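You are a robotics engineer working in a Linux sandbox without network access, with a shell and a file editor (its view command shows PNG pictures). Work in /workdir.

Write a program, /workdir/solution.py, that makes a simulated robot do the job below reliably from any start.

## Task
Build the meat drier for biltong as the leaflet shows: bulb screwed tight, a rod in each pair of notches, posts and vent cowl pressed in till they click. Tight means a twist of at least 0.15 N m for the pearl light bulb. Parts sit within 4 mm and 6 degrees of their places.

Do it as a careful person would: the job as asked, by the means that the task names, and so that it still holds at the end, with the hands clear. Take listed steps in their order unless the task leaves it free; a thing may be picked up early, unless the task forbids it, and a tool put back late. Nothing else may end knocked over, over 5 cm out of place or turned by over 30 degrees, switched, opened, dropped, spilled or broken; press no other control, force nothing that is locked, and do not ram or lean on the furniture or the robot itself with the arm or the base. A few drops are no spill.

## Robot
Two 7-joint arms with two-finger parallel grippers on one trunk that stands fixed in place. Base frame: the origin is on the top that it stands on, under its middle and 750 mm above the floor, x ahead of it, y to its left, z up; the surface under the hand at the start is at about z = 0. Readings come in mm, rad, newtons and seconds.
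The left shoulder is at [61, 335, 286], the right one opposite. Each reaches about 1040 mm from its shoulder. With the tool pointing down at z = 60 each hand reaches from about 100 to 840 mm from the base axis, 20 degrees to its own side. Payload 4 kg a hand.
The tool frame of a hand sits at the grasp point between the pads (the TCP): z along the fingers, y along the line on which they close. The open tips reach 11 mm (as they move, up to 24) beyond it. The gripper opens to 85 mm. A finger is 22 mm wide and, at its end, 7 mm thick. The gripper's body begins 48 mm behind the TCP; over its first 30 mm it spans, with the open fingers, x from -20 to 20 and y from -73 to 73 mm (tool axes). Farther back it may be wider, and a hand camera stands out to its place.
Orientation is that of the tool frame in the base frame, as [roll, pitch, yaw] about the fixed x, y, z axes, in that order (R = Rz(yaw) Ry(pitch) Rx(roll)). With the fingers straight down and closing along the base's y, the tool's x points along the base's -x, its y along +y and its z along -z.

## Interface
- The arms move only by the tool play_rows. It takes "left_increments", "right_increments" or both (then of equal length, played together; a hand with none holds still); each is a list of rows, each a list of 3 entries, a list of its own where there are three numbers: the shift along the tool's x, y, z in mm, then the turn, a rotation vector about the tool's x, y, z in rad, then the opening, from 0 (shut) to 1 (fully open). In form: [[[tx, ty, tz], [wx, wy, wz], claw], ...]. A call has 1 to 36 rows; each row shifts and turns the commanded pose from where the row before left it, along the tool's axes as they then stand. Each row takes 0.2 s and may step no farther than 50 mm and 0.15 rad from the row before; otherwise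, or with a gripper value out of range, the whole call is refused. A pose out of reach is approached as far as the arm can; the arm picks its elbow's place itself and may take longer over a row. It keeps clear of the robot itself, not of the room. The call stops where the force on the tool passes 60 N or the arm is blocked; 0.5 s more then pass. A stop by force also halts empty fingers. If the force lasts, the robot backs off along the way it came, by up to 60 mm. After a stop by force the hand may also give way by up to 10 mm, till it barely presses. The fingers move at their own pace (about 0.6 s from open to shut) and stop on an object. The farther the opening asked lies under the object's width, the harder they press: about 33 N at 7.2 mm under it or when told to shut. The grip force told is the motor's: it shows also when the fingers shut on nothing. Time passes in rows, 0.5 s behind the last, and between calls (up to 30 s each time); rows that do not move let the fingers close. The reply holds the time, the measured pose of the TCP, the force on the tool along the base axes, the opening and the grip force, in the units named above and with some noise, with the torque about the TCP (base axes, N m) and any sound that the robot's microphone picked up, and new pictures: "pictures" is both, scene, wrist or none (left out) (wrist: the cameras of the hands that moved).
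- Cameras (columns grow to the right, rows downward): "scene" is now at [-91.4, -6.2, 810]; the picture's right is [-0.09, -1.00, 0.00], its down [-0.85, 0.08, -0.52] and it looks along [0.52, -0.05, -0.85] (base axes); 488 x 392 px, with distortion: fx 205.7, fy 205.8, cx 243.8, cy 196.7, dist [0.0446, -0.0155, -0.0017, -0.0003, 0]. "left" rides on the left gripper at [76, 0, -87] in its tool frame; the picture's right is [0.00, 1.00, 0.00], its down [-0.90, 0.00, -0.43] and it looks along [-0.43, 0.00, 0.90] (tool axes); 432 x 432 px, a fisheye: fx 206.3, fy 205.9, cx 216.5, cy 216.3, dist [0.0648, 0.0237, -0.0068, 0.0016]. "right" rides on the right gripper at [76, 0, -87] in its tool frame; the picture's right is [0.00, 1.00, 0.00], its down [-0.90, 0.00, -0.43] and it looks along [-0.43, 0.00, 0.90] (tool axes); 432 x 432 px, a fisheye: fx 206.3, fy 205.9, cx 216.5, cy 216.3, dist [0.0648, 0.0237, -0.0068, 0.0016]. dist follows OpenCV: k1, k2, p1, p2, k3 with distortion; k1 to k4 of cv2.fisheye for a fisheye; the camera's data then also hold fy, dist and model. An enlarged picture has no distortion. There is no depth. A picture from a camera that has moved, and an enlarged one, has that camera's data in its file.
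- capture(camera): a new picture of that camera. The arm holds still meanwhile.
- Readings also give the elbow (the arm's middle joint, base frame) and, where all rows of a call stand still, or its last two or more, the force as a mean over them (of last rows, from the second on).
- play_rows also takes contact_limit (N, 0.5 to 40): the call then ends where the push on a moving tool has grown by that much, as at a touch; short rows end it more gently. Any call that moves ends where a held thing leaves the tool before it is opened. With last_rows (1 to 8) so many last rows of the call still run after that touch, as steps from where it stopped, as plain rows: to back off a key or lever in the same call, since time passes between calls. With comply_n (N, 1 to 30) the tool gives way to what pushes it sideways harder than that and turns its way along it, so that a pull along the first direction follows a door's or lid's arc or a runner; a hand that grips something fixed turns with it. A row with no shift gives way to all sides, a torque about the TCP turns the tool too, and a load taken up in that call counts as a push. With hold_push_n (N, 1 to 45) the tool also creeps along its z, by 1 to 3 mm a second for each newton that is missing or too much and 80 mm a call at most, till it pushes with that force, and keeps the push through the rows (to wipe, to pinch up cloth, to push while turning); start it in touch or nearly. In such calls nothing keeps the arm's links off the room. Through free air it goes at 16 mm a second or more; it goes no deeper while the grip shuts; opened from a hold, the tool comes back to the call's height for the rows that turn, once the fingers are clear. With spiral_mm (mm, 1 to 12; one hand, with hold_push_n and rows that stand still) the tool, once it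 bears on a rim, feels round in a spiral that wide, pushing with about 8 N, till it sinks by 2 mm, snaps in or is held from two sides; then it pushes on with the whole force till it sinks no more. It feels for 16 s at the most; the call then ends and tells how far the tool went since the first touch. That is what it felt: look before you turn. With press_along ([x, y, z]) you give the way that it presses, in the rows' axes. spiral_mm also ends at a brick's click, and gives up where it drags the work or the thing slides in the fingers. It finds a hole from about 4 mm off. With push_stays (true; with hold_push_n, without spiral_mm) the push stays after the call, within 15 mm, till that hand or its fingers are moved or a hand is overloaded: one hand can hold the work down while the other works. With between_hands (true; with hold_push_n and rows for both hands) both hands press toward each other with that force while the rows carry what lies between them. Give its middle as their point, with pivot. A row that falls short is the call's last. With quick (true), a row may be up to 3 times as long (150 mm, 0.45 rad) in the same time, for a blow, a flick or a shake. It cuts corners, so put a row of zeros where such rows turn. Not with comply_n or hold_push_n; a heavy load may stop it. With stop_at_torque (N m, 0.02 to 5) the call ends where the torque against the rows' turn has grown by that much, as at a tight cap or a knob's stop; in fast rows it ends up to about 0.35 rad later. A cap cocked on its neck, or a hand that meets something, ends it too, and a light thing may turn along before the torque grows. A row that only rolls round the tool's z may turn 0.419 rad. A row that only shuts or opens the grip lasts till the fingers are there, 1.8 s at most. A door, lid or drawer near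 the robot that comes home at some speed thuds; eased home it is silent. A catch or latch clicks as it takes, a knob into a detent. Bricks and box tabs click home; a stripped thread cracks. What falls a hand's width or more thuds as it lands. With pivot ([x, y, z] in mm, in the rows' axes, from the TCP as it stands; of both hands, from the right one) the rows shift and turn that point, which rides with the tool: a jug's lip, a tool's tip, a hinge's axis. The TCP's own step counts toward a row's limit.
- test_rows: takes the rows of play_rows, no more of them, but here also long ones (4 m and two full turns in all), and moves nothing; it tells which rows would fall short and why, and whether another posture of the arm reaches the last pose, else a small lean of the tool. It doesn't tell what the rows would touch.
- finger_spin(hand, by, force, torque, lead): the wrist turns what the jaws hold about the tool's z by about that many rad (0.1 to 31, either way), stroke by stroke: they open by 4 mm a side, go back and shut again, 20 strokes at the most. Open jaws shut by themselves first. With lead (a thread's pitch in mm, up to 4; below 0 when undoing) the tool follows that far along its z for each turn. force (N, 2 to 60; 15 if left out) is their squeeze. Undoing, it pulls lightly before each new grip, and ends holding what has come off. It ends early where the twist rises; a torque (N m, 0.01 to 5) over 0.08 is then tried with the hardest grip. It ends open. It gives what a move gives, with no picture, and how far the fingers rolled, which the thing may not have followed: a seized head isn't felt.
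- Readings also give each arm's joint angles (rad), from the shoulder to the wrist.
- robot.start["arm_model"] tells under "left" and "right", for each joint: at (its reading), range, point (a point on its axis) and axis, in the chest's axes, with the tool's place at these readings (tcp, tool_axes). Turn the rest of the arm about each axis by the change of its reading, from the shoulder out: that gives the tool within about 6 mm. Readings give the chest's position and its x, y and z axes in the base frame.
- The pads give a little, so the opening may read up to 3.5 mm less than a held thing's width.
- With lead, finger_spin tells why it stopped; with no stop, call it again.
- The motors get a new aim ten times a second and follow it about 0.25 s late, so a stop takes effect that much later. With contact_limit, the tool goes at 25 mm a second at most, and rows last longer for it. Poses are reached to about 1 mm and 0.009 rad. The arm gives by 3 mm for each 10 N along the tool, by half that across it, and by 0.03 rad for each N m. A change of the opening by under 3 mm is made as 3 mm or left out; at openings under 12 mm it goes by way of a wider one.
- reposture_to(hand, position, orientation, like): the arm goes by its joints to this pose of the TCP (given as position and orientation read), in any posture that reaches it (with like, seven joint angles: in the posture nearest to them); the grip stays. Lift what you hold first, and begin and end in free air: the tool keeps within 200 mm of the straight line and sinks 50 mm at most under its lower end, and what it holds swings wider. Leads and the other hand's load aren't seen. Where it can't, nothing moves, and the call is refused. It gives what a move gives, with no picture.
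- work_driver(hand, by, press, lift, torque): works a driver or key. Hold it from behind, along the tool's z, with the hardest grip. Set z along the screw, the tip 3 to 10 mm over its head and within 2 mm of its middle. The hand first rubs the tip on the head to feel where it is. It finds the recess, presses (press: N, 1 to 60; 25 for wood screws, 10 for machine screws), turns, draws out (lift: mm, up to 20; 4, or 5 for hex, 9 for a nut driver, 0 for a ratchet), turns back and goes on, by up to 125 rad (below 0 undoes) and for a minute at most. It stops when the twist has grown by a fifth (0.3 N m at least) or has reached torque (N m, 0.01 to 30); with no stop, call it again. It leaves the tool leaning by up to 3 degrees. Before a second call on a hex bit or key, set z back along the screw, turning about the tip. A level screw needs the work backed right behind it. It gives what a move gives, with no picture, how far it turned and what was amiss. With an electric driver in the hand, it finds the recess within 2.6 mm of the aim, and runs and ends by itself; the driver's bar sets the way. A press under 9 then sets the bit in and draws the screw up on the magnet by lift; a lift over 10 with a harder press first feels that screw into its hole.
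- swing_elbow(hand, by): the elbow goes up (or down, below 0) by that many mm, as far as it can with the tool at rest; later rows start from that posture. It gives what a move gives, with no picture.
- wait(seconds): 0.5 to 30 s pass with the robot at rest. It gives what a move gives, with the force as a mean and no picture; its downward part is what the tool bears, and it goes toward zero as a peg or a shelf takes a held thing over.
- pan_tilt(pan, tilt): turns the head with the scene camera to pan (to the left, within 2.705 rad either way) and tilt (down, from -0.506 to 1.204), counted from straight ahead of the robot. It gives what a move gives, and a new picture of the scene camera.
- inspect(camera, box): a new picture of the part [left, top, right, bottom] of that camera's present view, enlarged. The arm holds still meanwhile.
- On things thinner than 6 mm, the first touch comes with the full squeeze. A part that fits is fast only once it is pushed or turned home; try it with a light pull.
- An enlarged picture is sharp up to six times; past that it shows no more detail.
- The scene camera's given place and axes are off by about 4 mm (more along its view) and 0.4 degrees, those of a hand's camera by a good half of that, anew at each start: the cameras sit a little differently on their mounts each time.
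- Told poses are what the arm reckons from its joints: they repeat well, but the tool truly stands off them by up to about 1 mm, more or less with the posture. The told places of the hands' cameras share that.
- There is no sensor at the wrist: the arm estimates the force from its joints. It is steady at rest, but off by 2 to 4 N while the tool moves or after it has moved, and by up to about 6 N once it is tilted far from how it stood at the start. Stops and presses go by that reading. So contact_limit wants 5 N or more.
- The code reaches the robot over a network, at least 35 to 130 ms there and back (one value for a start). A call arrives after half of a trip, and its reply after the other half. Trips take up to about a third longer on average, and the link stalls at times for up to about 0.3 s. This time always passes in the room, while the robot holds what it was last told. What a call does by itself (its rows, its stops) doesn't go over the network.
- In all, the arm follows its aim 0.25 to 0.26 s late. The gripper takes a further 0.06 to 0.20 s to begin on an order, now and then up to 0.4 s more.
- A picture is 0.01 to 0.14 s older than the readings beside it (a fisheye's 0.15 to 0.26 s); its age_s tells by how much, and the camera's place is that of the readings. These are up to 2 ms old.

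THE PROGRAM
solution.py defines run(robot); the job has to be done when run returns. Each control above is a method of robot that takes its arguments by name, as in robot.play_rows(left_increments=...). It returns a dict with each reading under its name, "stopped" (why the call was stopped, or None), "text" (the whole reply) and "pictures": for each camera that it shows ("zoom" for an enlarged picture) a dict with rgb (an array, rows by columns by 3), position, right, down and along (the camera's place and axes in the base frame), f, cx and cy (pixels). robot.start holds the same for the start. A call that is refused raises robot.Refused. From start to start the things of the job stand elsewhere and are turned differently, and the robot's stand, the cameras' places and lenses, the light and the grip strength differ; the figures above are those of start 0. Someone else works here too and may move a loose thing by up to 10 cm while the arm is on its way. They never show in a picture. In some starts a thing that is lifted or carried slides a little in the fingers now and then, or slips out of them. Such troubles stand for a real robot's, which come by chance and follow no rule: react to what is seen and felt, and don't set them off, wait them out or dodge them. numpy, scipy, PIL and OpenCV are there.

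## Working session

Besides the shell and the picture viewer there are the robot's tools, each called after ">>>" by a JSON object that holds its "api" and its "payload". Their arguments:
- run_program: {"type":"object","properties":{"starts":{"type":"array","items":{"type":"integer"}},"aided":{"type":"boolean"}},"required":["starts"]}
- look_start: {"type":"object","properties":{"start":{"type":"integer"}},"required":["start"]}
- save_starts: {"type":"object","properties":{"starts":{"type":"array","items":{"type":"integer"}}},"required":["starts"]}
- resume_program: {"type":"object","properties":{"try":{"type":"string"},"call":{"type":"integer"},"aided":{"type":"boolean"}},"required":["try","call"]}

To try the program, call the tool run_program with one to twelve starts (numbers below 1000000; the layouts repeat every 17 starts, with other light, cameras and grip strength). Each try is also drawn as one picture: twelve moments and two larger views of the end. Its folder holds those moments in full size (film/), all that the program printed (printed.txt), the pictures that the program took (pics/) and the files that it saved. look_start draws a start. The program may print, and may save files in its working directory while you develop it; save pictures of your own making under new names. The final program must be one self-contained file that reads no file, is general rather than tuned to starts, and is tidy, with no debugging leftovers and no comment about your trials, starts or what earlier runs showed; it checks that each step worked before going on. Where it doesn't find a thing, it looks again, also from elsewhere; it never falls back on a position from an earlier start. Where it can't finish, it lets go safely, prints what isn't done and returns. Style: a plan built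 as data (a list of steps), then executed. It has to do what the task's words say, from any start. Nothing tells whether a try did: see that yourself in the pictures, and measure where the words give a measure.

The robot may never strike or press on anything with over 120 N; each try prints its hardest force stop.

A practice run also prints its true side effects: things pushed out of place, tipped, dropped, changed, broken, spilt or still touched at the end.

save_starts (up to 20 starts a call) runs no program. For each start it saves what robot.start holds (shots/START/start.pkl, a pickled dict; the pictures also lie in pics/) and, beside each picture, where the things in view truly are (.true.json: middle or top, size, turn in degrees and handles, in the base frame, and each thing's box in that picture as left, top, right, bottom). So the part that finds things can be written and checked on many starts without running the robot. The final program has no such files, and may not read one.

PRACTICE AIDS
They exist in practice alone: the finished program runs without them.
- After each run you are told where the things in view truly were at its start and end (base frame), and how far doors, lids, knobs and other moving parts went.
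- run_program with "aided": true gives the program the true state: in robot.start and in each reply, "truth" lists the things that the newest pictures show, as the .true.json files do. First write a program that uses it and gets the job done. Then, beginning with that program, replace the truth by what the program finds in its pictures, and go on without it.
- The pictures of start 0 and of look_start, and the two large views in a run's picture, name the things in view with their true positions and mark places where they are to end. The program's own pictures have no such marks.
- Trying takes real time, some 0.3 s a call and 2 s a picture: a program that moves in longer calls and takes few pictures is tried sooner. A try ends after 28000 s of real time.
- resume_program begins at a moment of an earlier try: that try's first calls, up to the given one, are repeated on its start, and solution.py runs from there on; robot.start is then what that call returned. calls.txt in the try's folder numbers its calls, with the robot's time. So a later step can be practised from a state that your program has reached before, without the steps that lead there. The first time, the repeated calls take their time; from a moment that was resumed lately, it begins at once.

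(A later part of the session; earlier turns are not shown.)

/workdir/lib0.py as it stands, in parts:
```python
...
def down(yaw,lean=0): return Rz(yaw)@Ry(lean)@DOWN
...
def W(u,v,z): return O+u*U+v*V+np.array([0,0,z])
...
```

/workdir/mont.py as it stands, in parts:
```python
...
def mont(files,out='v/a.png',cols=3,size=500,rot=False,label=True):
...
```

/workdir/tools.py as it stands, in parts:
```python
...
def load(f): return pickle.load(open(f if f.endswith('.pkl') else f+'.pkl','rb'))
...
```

View /workdir/v/a.png

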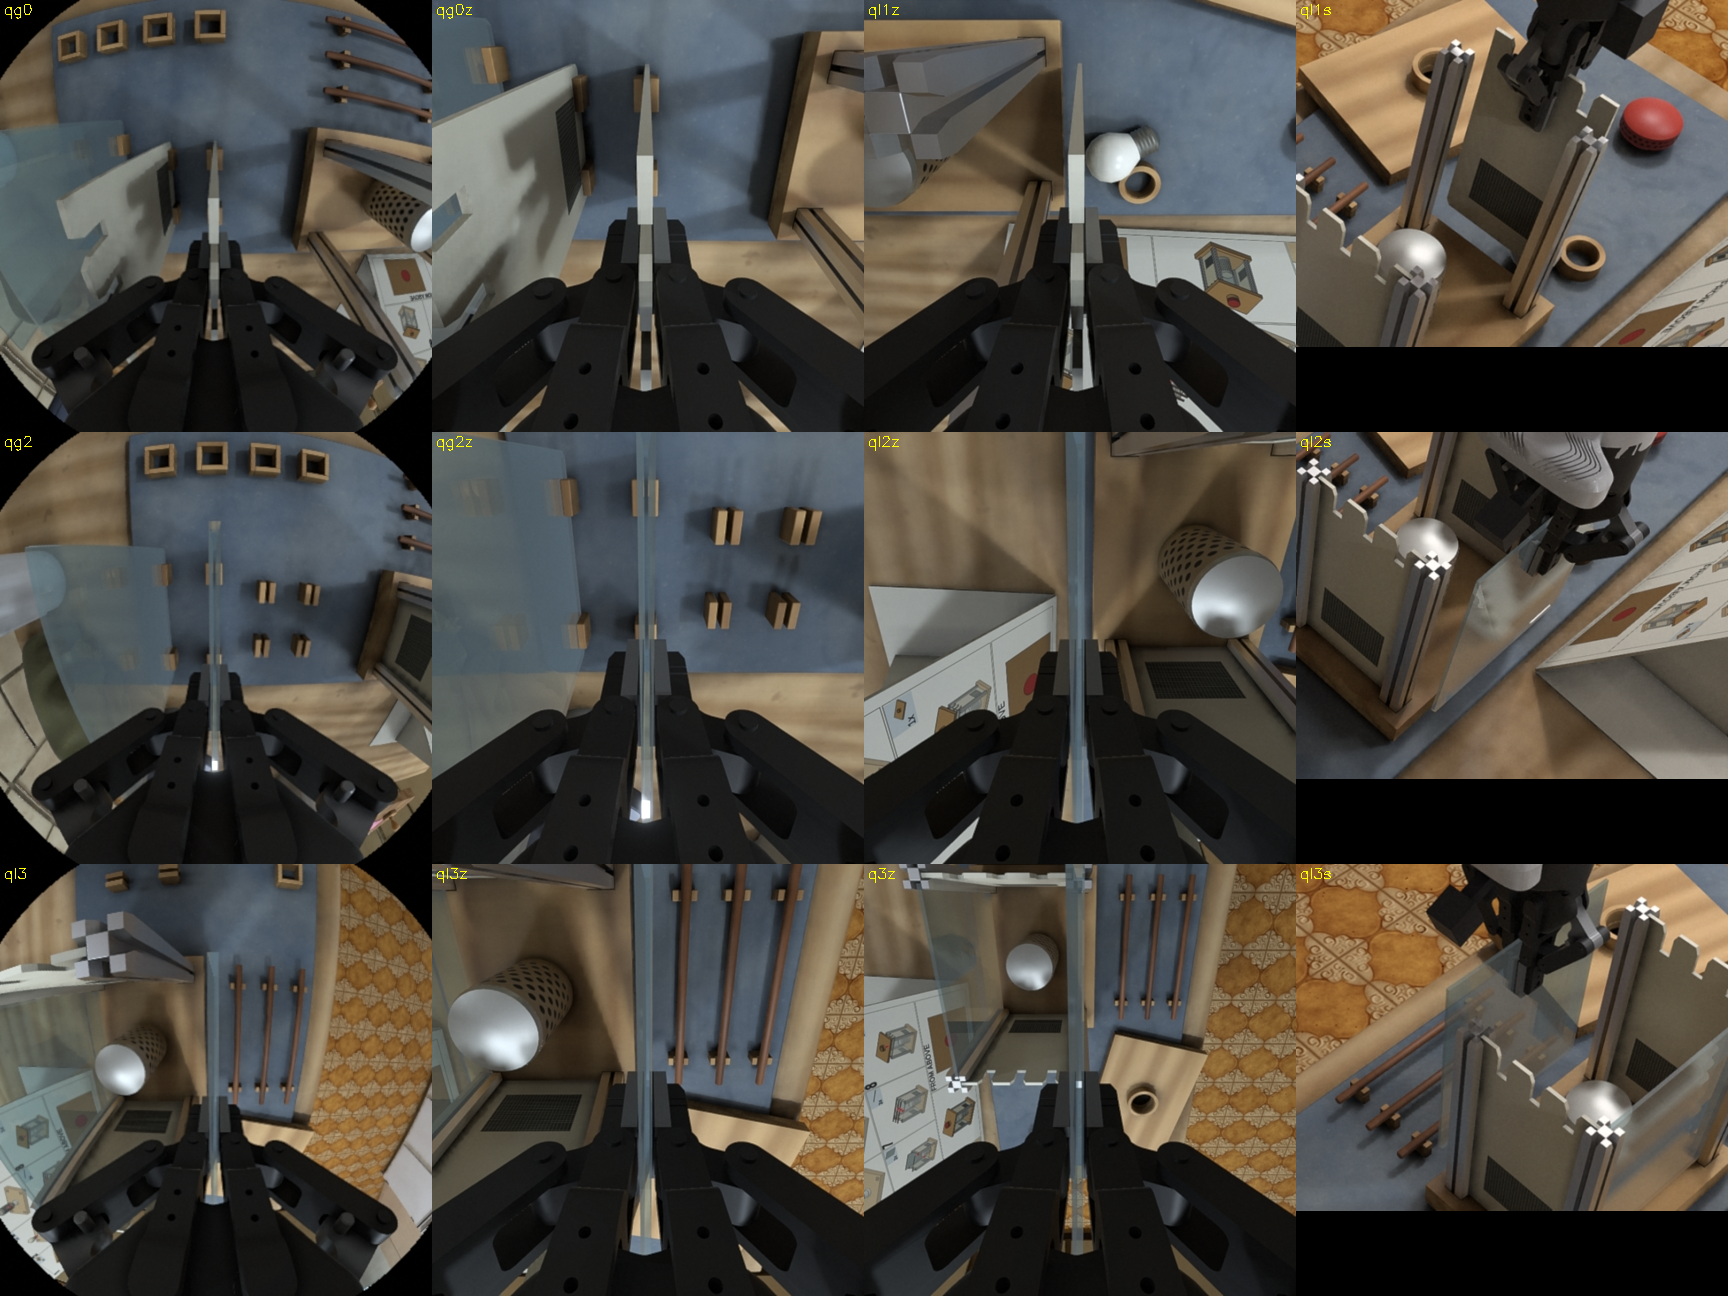

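```bash
mkdir -p /workdir/src && cd /workdir/src && cat > a_core.py <<'E'
"""Builds the biltong drier with the right arm. Lengths are in mm, angles in degrees, poses are 4 x 4 matrices."""
import itertools
from dataclasses import dataclass, field

import cv2
import numpy as np
from scipy import ndimage, sparse
from scipy.sparse.csgraph import dijkstra
from scipy.spatial.transform import Rotation

X, Y, Z = np.eye(3)


class Trouble(Exception):
    """Something did not go as planned; the step is tried anew from what is seen."""


# ---------------------------------------------------------------- geometry

def unit(v):
    return v / np.maximum(np.linalg.norm(v, axis=-1, keepdims=True), 1e-9)


def frame(position=(0, 0, 0), rotation=np.eye(3)):
    pose = np.eye(4)
    pose[:3, :3], pose[:3, 3] = rotation, position
    return pose


def shift(x=0., y=0., z=0.):
    return frame((x, y, z))


def turn(vector):
    """The turn about a vector by its length in degrees."""
    return frame(rotation=Rotation.from_rotvec(np.radians(vector)).as_matrix())


def inverse(pose):
    return frame(-pose[:3, :3].T @ pose[:3, 3], pose[:3, :3].T)


def apply(pose, points):
    return np.asarray(points) @ pose[:3, :3].T + pose[:3, 3]


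def turn_of(pose):
    return np.degrees(Rotation.from_matrix(pose[:3, :3]).as_rotvec())


def nudged(pose, by):
    """The pose shifted by by[:3] and turned by by[3:], both in its own axes."""
    return pose @ frame(by[:3], turn(by[3:])[:3, :3])


def moved(pose, by):
    return frame(pose[:3, 3] + by, pose[:3, :3])


def angle(a, b):
    return np.degrees(np.arccos(np.clip(unit(a) @ unit(b), -1, 1)))


def swing(a, b):
    """The shortest turn from direction a to direction b, as a vector."""
    return unit(np.cross(a, b)) * angle(a, b)


def heading(pose):
    return np.degrees(np.arctan2(pose[1, 0], pose[0, 0]))


def upright(position, yaw=0.):
    return moved(turn(Z * yaw), position)


def hand_pose(position, yaw, lean=(0, 0, 0)):
    """Fingers down, turned by yaw about the vertical and then leant by a level turn."""
    return moved(turn(lean) @ turn(Z * yaw) @ turn(Y * 180), position)


def spread(low, high, step):
    """Evenly spaced values from low to high, no more than a step apart."""
    return np.linspace(low, high, int(np.ceil((high - low) / step)) + 1)


def lattice(*axes):
    return np.stack(np.meshgrid(*axes, indexing='ij'), -1).reshape(-1, len(axes)).astype(float)


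# ---------------------------------------------------------------- pictures

class Picture:
    """A picture with the camera that took it; mount is the camera's correction to its told pose."""

    def __init__(self, data, mount):
        self.data, self.mount = data, mount
        self.rgb = data['rgb']
        axes = Rotation.from_matrix(np.column_stack([data['right'], data['down'], data['along']]))
        self.told = frame(data['position'], axes.as_matrix())
        self.size = np.array(self.rgb.shape[1::-1])
        self.cache = {}

    @property
    def pose(self):
        return nudged(self.told, self.mount)

    @property
    def eye(self):
        return self.pose[:3, 3]

    def project(self, points):
        return self.pixels(apply(inverse(self.pose), points))

    def pixels(self, points):
        """The pixels of points that are given in the camera's own axes."""
        data, k = self.data, self.data.get('dist')
        x, y, z = np.moveaxis(points, -1, 0)
        if data.get('model') == 'fisheye':
            r = np.hypot(x, y) + 1e-9
            t = np.minimum(np.arctan2(r, z), 1.5)
            scale = t * (1 + t * t * (k[0] + t * t * (k[1] + t * t * (k[2] + t * t * k[3])))) / r
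            a, b = x * scale, y * scale
        else:
            z = np.maximum(z, 1e-3)
            a, b = np.clip(x / z, -2, 2), np.clip(y / z, -2, 2)
            if k is not None:
                r = a * a + b * b
                scale = 1 + r * (k[0] + r * (k[1] + r * k[4]))
                a, b = (a * scale + 2 * k[2] * a * b + k[3] * (r + 2 * a * a),
                        b * scale + 2 * k[3] * a * b + k[2] * (r + 2 * b * b))
        return np.stack([data['f'] * a + data['cx'], data.get('fy', data['f']) * b + data['cy']], -1)


# ---------------------------------------------------------------- the arm

class Arm:
    """One arm. It keeps the commanded pose (aim) beside the measured one (pose)."""

    def __init__(self, robot, side):
        self.robot, self.side = robot, side
        self.read(robot.start)
        self.aim, self.opening = self.pose, min(self.width, 85)
        joints = np.array(robot.start['arm_model'][side]['point'])
        self.shoulder = robot.start['chest position'] + joints[1] @ np.array(robot.start['chest axes'])
        self.upper_arm, self.forearm = np.linalg.norm(joints[[3, 5]] - joints[[1, 3]], axis=1)
        self.hand_length = np.linalg.norm(robot.start['arm_model'][side]['tcp'] - joints[5])

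    def read(self, reply):
        self.reply = reply
        axes = Rotation.from_euler('xyz', reply[self.side + '_orientation']).as_matrix()
        self.pose = frame(reply[self.side + '_position'], axes)
        self.width = reply[self.side + '_grip_width']
        self.force = np.array(reply[self.side + '_wrist_force'])

    def call(self, control, **arguments):
        """Runs a control that moves this arm by itself, and takes up the pose where it ends."""
        self.read(getattr(self.robot, control)(hand=self.side, **arguments))
        self.aim = self.pose

    def wrist(self, pose):
        return pose[:3, 3] - self.hand_length * pose[:3, 2]

    def bearing(self, point):
        x, y, _ = point - self.shoulder
        return np.degrees(np.arctan2(y, x))

    def split(self, pose):
        """The yaw and lean of a hand pose; the yaw lies within the one turn that the wrist can make."""
        lean = swing(-Z, pose[:3, 2])
        lowest = self.bearing(self.wrist(pose)) - 345
        return (heading(turn(-lean) @ pose) - 180 - lowest) % 360 + lowest, lean

    def elbow(self, pose):
        """Where the elbow is at a hand pose if it is kept up."""
        span = self.wrist(pose) - self.shoulder
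        length = np.linalg.norm(span)
        along = min((self.upper_arm ** 2 - self.forearm ** 2 + length ** 2) / (2 * length), self.upper_arm)
        up = unit(Z - unit(span) * unit(span)[2])
        return self.shoulder + along * unit(span) + np.sqrt(self.upper_arm ** 2 - along ** 2) * up

    def reaches(self, pose):
        wrist = self.wrist(pose)
        return (300 < np.linalg.norm(wrist - self.shoulder) < self.upper_arm + self.forearm - 15
                and 15 < angle(wrist - self.elbow(pose), pose[:3, 2]) < 109
                and -310 < self.split(pose)[0] - self.bearing(wrist) < -20)

    def between(self, start, end, step, arc):
        """The poses on the straight way from start to end, at most a step and an arc apart."""
        (yaw0, lean0), (yaw1, lean1) = self.split(start), self.split(end)
        way = end[:3, 3] - start[:3, 3]
        count = max(np.linalg.norm(way) / step, (abs(yaw1 - yaw0) + np.linalg.norm(lean1 - lean0)) / arc, 1)
        return [hand_pose(start[:3, 3] + way * t, yaw0 + (yaw1 - yaw0) * t, lean0 + (lean1 - lean0) * t)
                for t in spread(0, 1, 1 / count)[1:]]

    def go(self, *goals, step=35, arc=7, opening=None, rest=0, **options):
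        """Moves through the goals and rests for some rows; returns why the move was stopped, if it was."""
        self.opening = self.opening if opening is None else opening
        poses = [self.aim]
        for goal in goals:
            poses += self.between(poses[-1], goal, step, arc)
        poses += [poses[-1]] * rest
        steps = [inverse(a) @ b for a, b in zip(poses, poses[1:])]
        rows = [[s[:3, 3].tolist(), np.radians(turn_of(s)).tolist(), self.opening / 85] for s in steps]
        for first in range(0, len(rows), 36):
            self.read(self.robot.play_rows(**{self.side + '_increments': rows[first:first + 36]}, **options))
            if self.reply['stopped']:
                break
        lag = inverse(self.pose) @ poses[-1]
        self.aim = nudged(self.pose, np.r_[np.clip(lag[:3, 3], -.8, .8), np.clip(turn_of(lag), -.4, .4)])
        self.short = np.linalg.norm(lag[:3, 3])
        return self.reply['stopped']

    def grip(self, opening):
        self.go(opening=opening, rest=1)
E
cd /workdir && cat > dev.py <<'E'
import sys,pickle,json,glob,os
import numpy as np, cv2
def build(files=None):
    files=files or sorted(glob.glob('/workdir/src/[a-z]_*.py'))
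    return '\n\n'.join(open(f).read() for f in files)
def module():
    import types
    m=types.ModuleType('drier'); sys.modules['drier']=m
    for f in sorted(glob.glob('/workdir/src/[a-z]_*.py')): exec(compile(open(f).read(),f,'exec'),m.__dict__)
    return m
E
cat > solution.py <<'E'
import sys,os,pickle
sys.path.insert(0,'/workdir')
import dev
dev.module()
from drier import *
from lib0 import W,U,V
def run(robot):
    sys.stdout=open('log.txt','w',buffering=1)
    D={}
    L=Arm(robot,'left'); A=Arm(robot,'right')
    L.go(moved(L.aim,Z*(380-L.aim[2,3]))); L.call('reposture_to',position=[330,520,380],orientation=[np.pi,0,np.pi-.35]) if 0 else None
    import lib1
    l=lib1.Arm(robot,'left'); l.read(L.reply); l.aim=(l.p,l.R); l.go(([330,520,380],lib1.down(-20)))
    A.go(moved(A.aim,Z*(400-A.aim[2,3])))
    h=hand_pose([420,-250,400],-135)
    A.call('reposture_to',position=list(h[:3,3]),orientation=list(Rotation.from_matrix(h[:3,:3]).as_euler('xyz')),like=[0.1,0.3,-0.4,1.3,0.1,1.6,0.4])
    print(A.reply['right_joint angles'],A.reply['right_elbow'])
    A.grip(85)
    def keep(n,pic): D[n]=dict(pic,tool=A.pose,width=A.width)
    r=robot.capture(camera='scene'); keep('scene',r['pictures']['scene']); D['truth']=robot.start['truth']+r['truth']
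    def look(n,tiles):
        r=robot.capture(camera='right'); keep(n,r['pictures']['right']); D['truth']+=r['truth']
        for i,b in enumerate(tiles): keep(f'{n}z{i}',robot.inspect(camera='right',box=b)['pictures']['zoom'])
    for k,u in enumerate([-340,-170,0,170,340]):
        for z in range(400,250,-10):
            p=hand_pose(W(u+76,0,z),-225)
            if A.reaches(p): break
        A.go(p,rest=1); print(k,z,A.short,A.reply['right_joint angles'],A.reply['right_elbow'],A.split(A.pose)[0]-A.bearing(A.wrist(A.pose)))
        look(f's{k}',[[80,40,230,190],[202,40,352,190]])
    def zoom(n,P,half):
        m=Picture(dict(D['s0'],position=apply(A.pose,[76,0,-87]),right=A.pose[:3,1],down=A.pose[:3,:3]@[-.9023,0,-.431],along=A.pose[:3,:3]@[-.431,0,.9023]),np.zeros(6))
        c=m.project(P); r=half/np.linalg.norm(P-m.eye)*206
        keep(n,robot.inspect(camera='right',box=[int(v) for v in np.clip(np.r_[c-r,c+r],0,432)])['pictures']['zoom'])
    B=W(0,65,40)
    for k,(yaw,lean) in enumerate([(-225,0*U),(-135,20*U),(-135,-15*V),(-45,0*U)]):
        R=hand_pose([0,0,0],yaw,lean); p=moved(R,B-apply(R,[76-50,0,-87+320]))
        A.go(moved(p,Z*0),rest=1); print('b',k,A.reaches(p),A.short,A.reply['right_joint angles'],A.reply['right_elbow'],A.split(A.pose)[0]-A.bearing(A.wrist(A.pose)))
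        zoom(f'b{k}',B,125)
    pickle.dump(D,open('survey.pkl','wb'))
E
```

```text
(no output)
```

>>> {"api": "run_program", "payload": {"starts": [18], "aided": true}}

```text
start 18: the program ran to its end; ended at 40 s after 34 calls; force stops 0; side effects: none; picture: runs/016_start18/film.png
truly, at the start (base frame, mm): bulb guard middle [598.0, -371.0, 59.0], turned 135.0 degrees; end panel middle [285.0, 19.0, 111.0], turned 135.0 degrees; clear side pane middle [203.0, 101.0, 111.0], turned 135.0 degrees; end panel middle [246.0, 58.0, 111.0], turned 135.0 degrees; clear side pane middle [161.0, 143.0, 111.0], turned 135.0 degrees; hanging rod middle [527.0, -52.0, 28.0], turned 135.0 degrees; hanging rod middle [557.0, -23.0, 28.0], turned 135.0 degrees; hanging rod middle [587.0, 7.0, 28.0], turned 135.0 degrees; drier lid middle [752.0, -273.0, 29.0], turned -47.0 degrees; pearl light bulb middle [582.0, -287.0, 31.0], turned 22.0 degrees; corner post middle [410.0, 156.0, 121.0], turned 135.0 degrees; corner post middle [371.0, 195.0, 121.0], turned 135.0 degrees; corner post middle [331.0, 235.0, 121.0], turned 135.0 degrees; corner post middle [291.0, 274.0, 121.0], turned 135.0 degrees; vent cowl middle [668.0, -442.0, 28.0], turned 135.0 degrees; drier base middle [438.0, -141.0, 40.0], turned 135.0 degrees
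truly, at the end (base frame, mm): bulb guard middle [598.0, -371.0, 59.0], turned 135.0 degrees; end panel middle [285.0, 19.0, 111.0], turned 135.0 degrees; clear side pane middle [203.0, 101.0, 111.0], turned 135.0 degrees; end panel middle [246.0, 58.0, 111.0], turned 135.0 degrees; clear side pane middle [161.0, 143.0, 111.0], turned 135.0 degrees; hanging rod middle [527.0, -52.0, 28.0], turned 135.0 degrees; hanging rod middle [557.0, -23.0, 28.0], turned 135.0 degrees; hanging rod middle [587.0, 7.0, 28.0], turned 135.0 degrees; drier lid middle [752.0, -273.0, 29.0], turned -47.0 degrees; pearl light bulb middle [582.0, -287.0, 31.0], turned 22.0 degrees; corner post middle [410.0, 156.0, 121.0], turned 135.0 degrees; corner post middle [371.0, 195.0, 121.0], turned 135.0 degrees; corner post middle [331.0, 235.0, 121.0], turned 135.0 degrees; corner post middle [291.0, 274.0, 121.0], turned 135.0 degrees; vent cowl middle [668.0, -442.0, 28.0], turned 135.0 degrees; drier base middle [438.0, -141.0, 40.0], turned 135.0 degrees
```

```bash
cd /workdir && R=runs/016_start18; cat $R/log.txt; python3 - <<'E'
import pickle,mont
D=pickle.load(open('/workdir/runs/016_start18/survey.pkl','rb'))
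ks=['scene','s0','s1','s2','s3','s4','s3z0','s3z1','s4z0','s4z1','b0','b1']
mont.mont([D[k]['rgb'][...,::-1].copy() for k in ks],cols=4,size=432)
print([t for t in D['truth'] if 'bulb' in t['name']][:2])
E
```

```text
[-0.061, 0.143, -0.332, 1.415, 0.049, 1.588, 0.52] [117.0, -339.1, 702.9]
0 340 1.2674272589128226 [0.079, 0.829, 0.019, 0.49, -0.017, 1.829, -0.859] [369.8, -311.2, 569.9] -229.86231582568985
1 400 0.5848446046307443 [0.326, 0.527, 0.002, 0.853, -0.005, 1.766, -1.114] [262.0, -267.0, 648.9] -244.08348765915215
2 400 0.5341449072967382 [0.628, 0.387, -0.047, 1.073, 0.014, 1.682, -1.456] [192.0, -241.0, 675.0] -262.79742656220617
3 400 0.5888444841947107 [0.955, 0.417, -0.106, 1.033, 0.038, 1.696, -1.834] [162.1, -195.0, 671.0] -283.2015321790799
4 400 1.2114664036800833 [1.278, 0.616, -0.12, 0.7, 0.066, 1.829, -2.147] [134.9, -100.0, 630.0] -300.73600209234723
b 0 True 0.41138886940325425 [0.536, 0.291, 0.028, 1.627, -0.014, 1.229, -1.292] [167.0, -273.0, 688.9] -254.94006389505415
b 1 True 0.6229913974372473 [0.422, 0.71, -0.267, 1.035, 0.213, 1.763, 0.124] [311.8, -223.0, 606.1] -166.87017851866213
b 2 True 0.8937140317589667 [-0.089, 0.443, -0.36, 1.496, -0.08, 1.365, 0.553] [237.0, -352.0, 667.0] -144.34745670573585
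b 3 True 0.6275180782454244 [-0.07, 0.414, -0.693, 1.552, 0.269, 1.279, 1.696] [223.8, -347.8, 672.9] -68.55052983155505
[{'name': 'bulb guard', 'centre': [598.0, -371.0, 59.0], 'size': [57.0, 57.0, 94.0], 'yaw': 135.0, 'tilt': 0, 'foot_top_z': [12.0, 106.0]}, {'name': 'pearl light bulb', 'centre': [582.0, -287.0, 31.0], 'size': [45.0, 45.0, 70.0], 'yaw': 22.0, 'tilt': 78, 'foot_top_z': [-6.0, 68.0]}]
```

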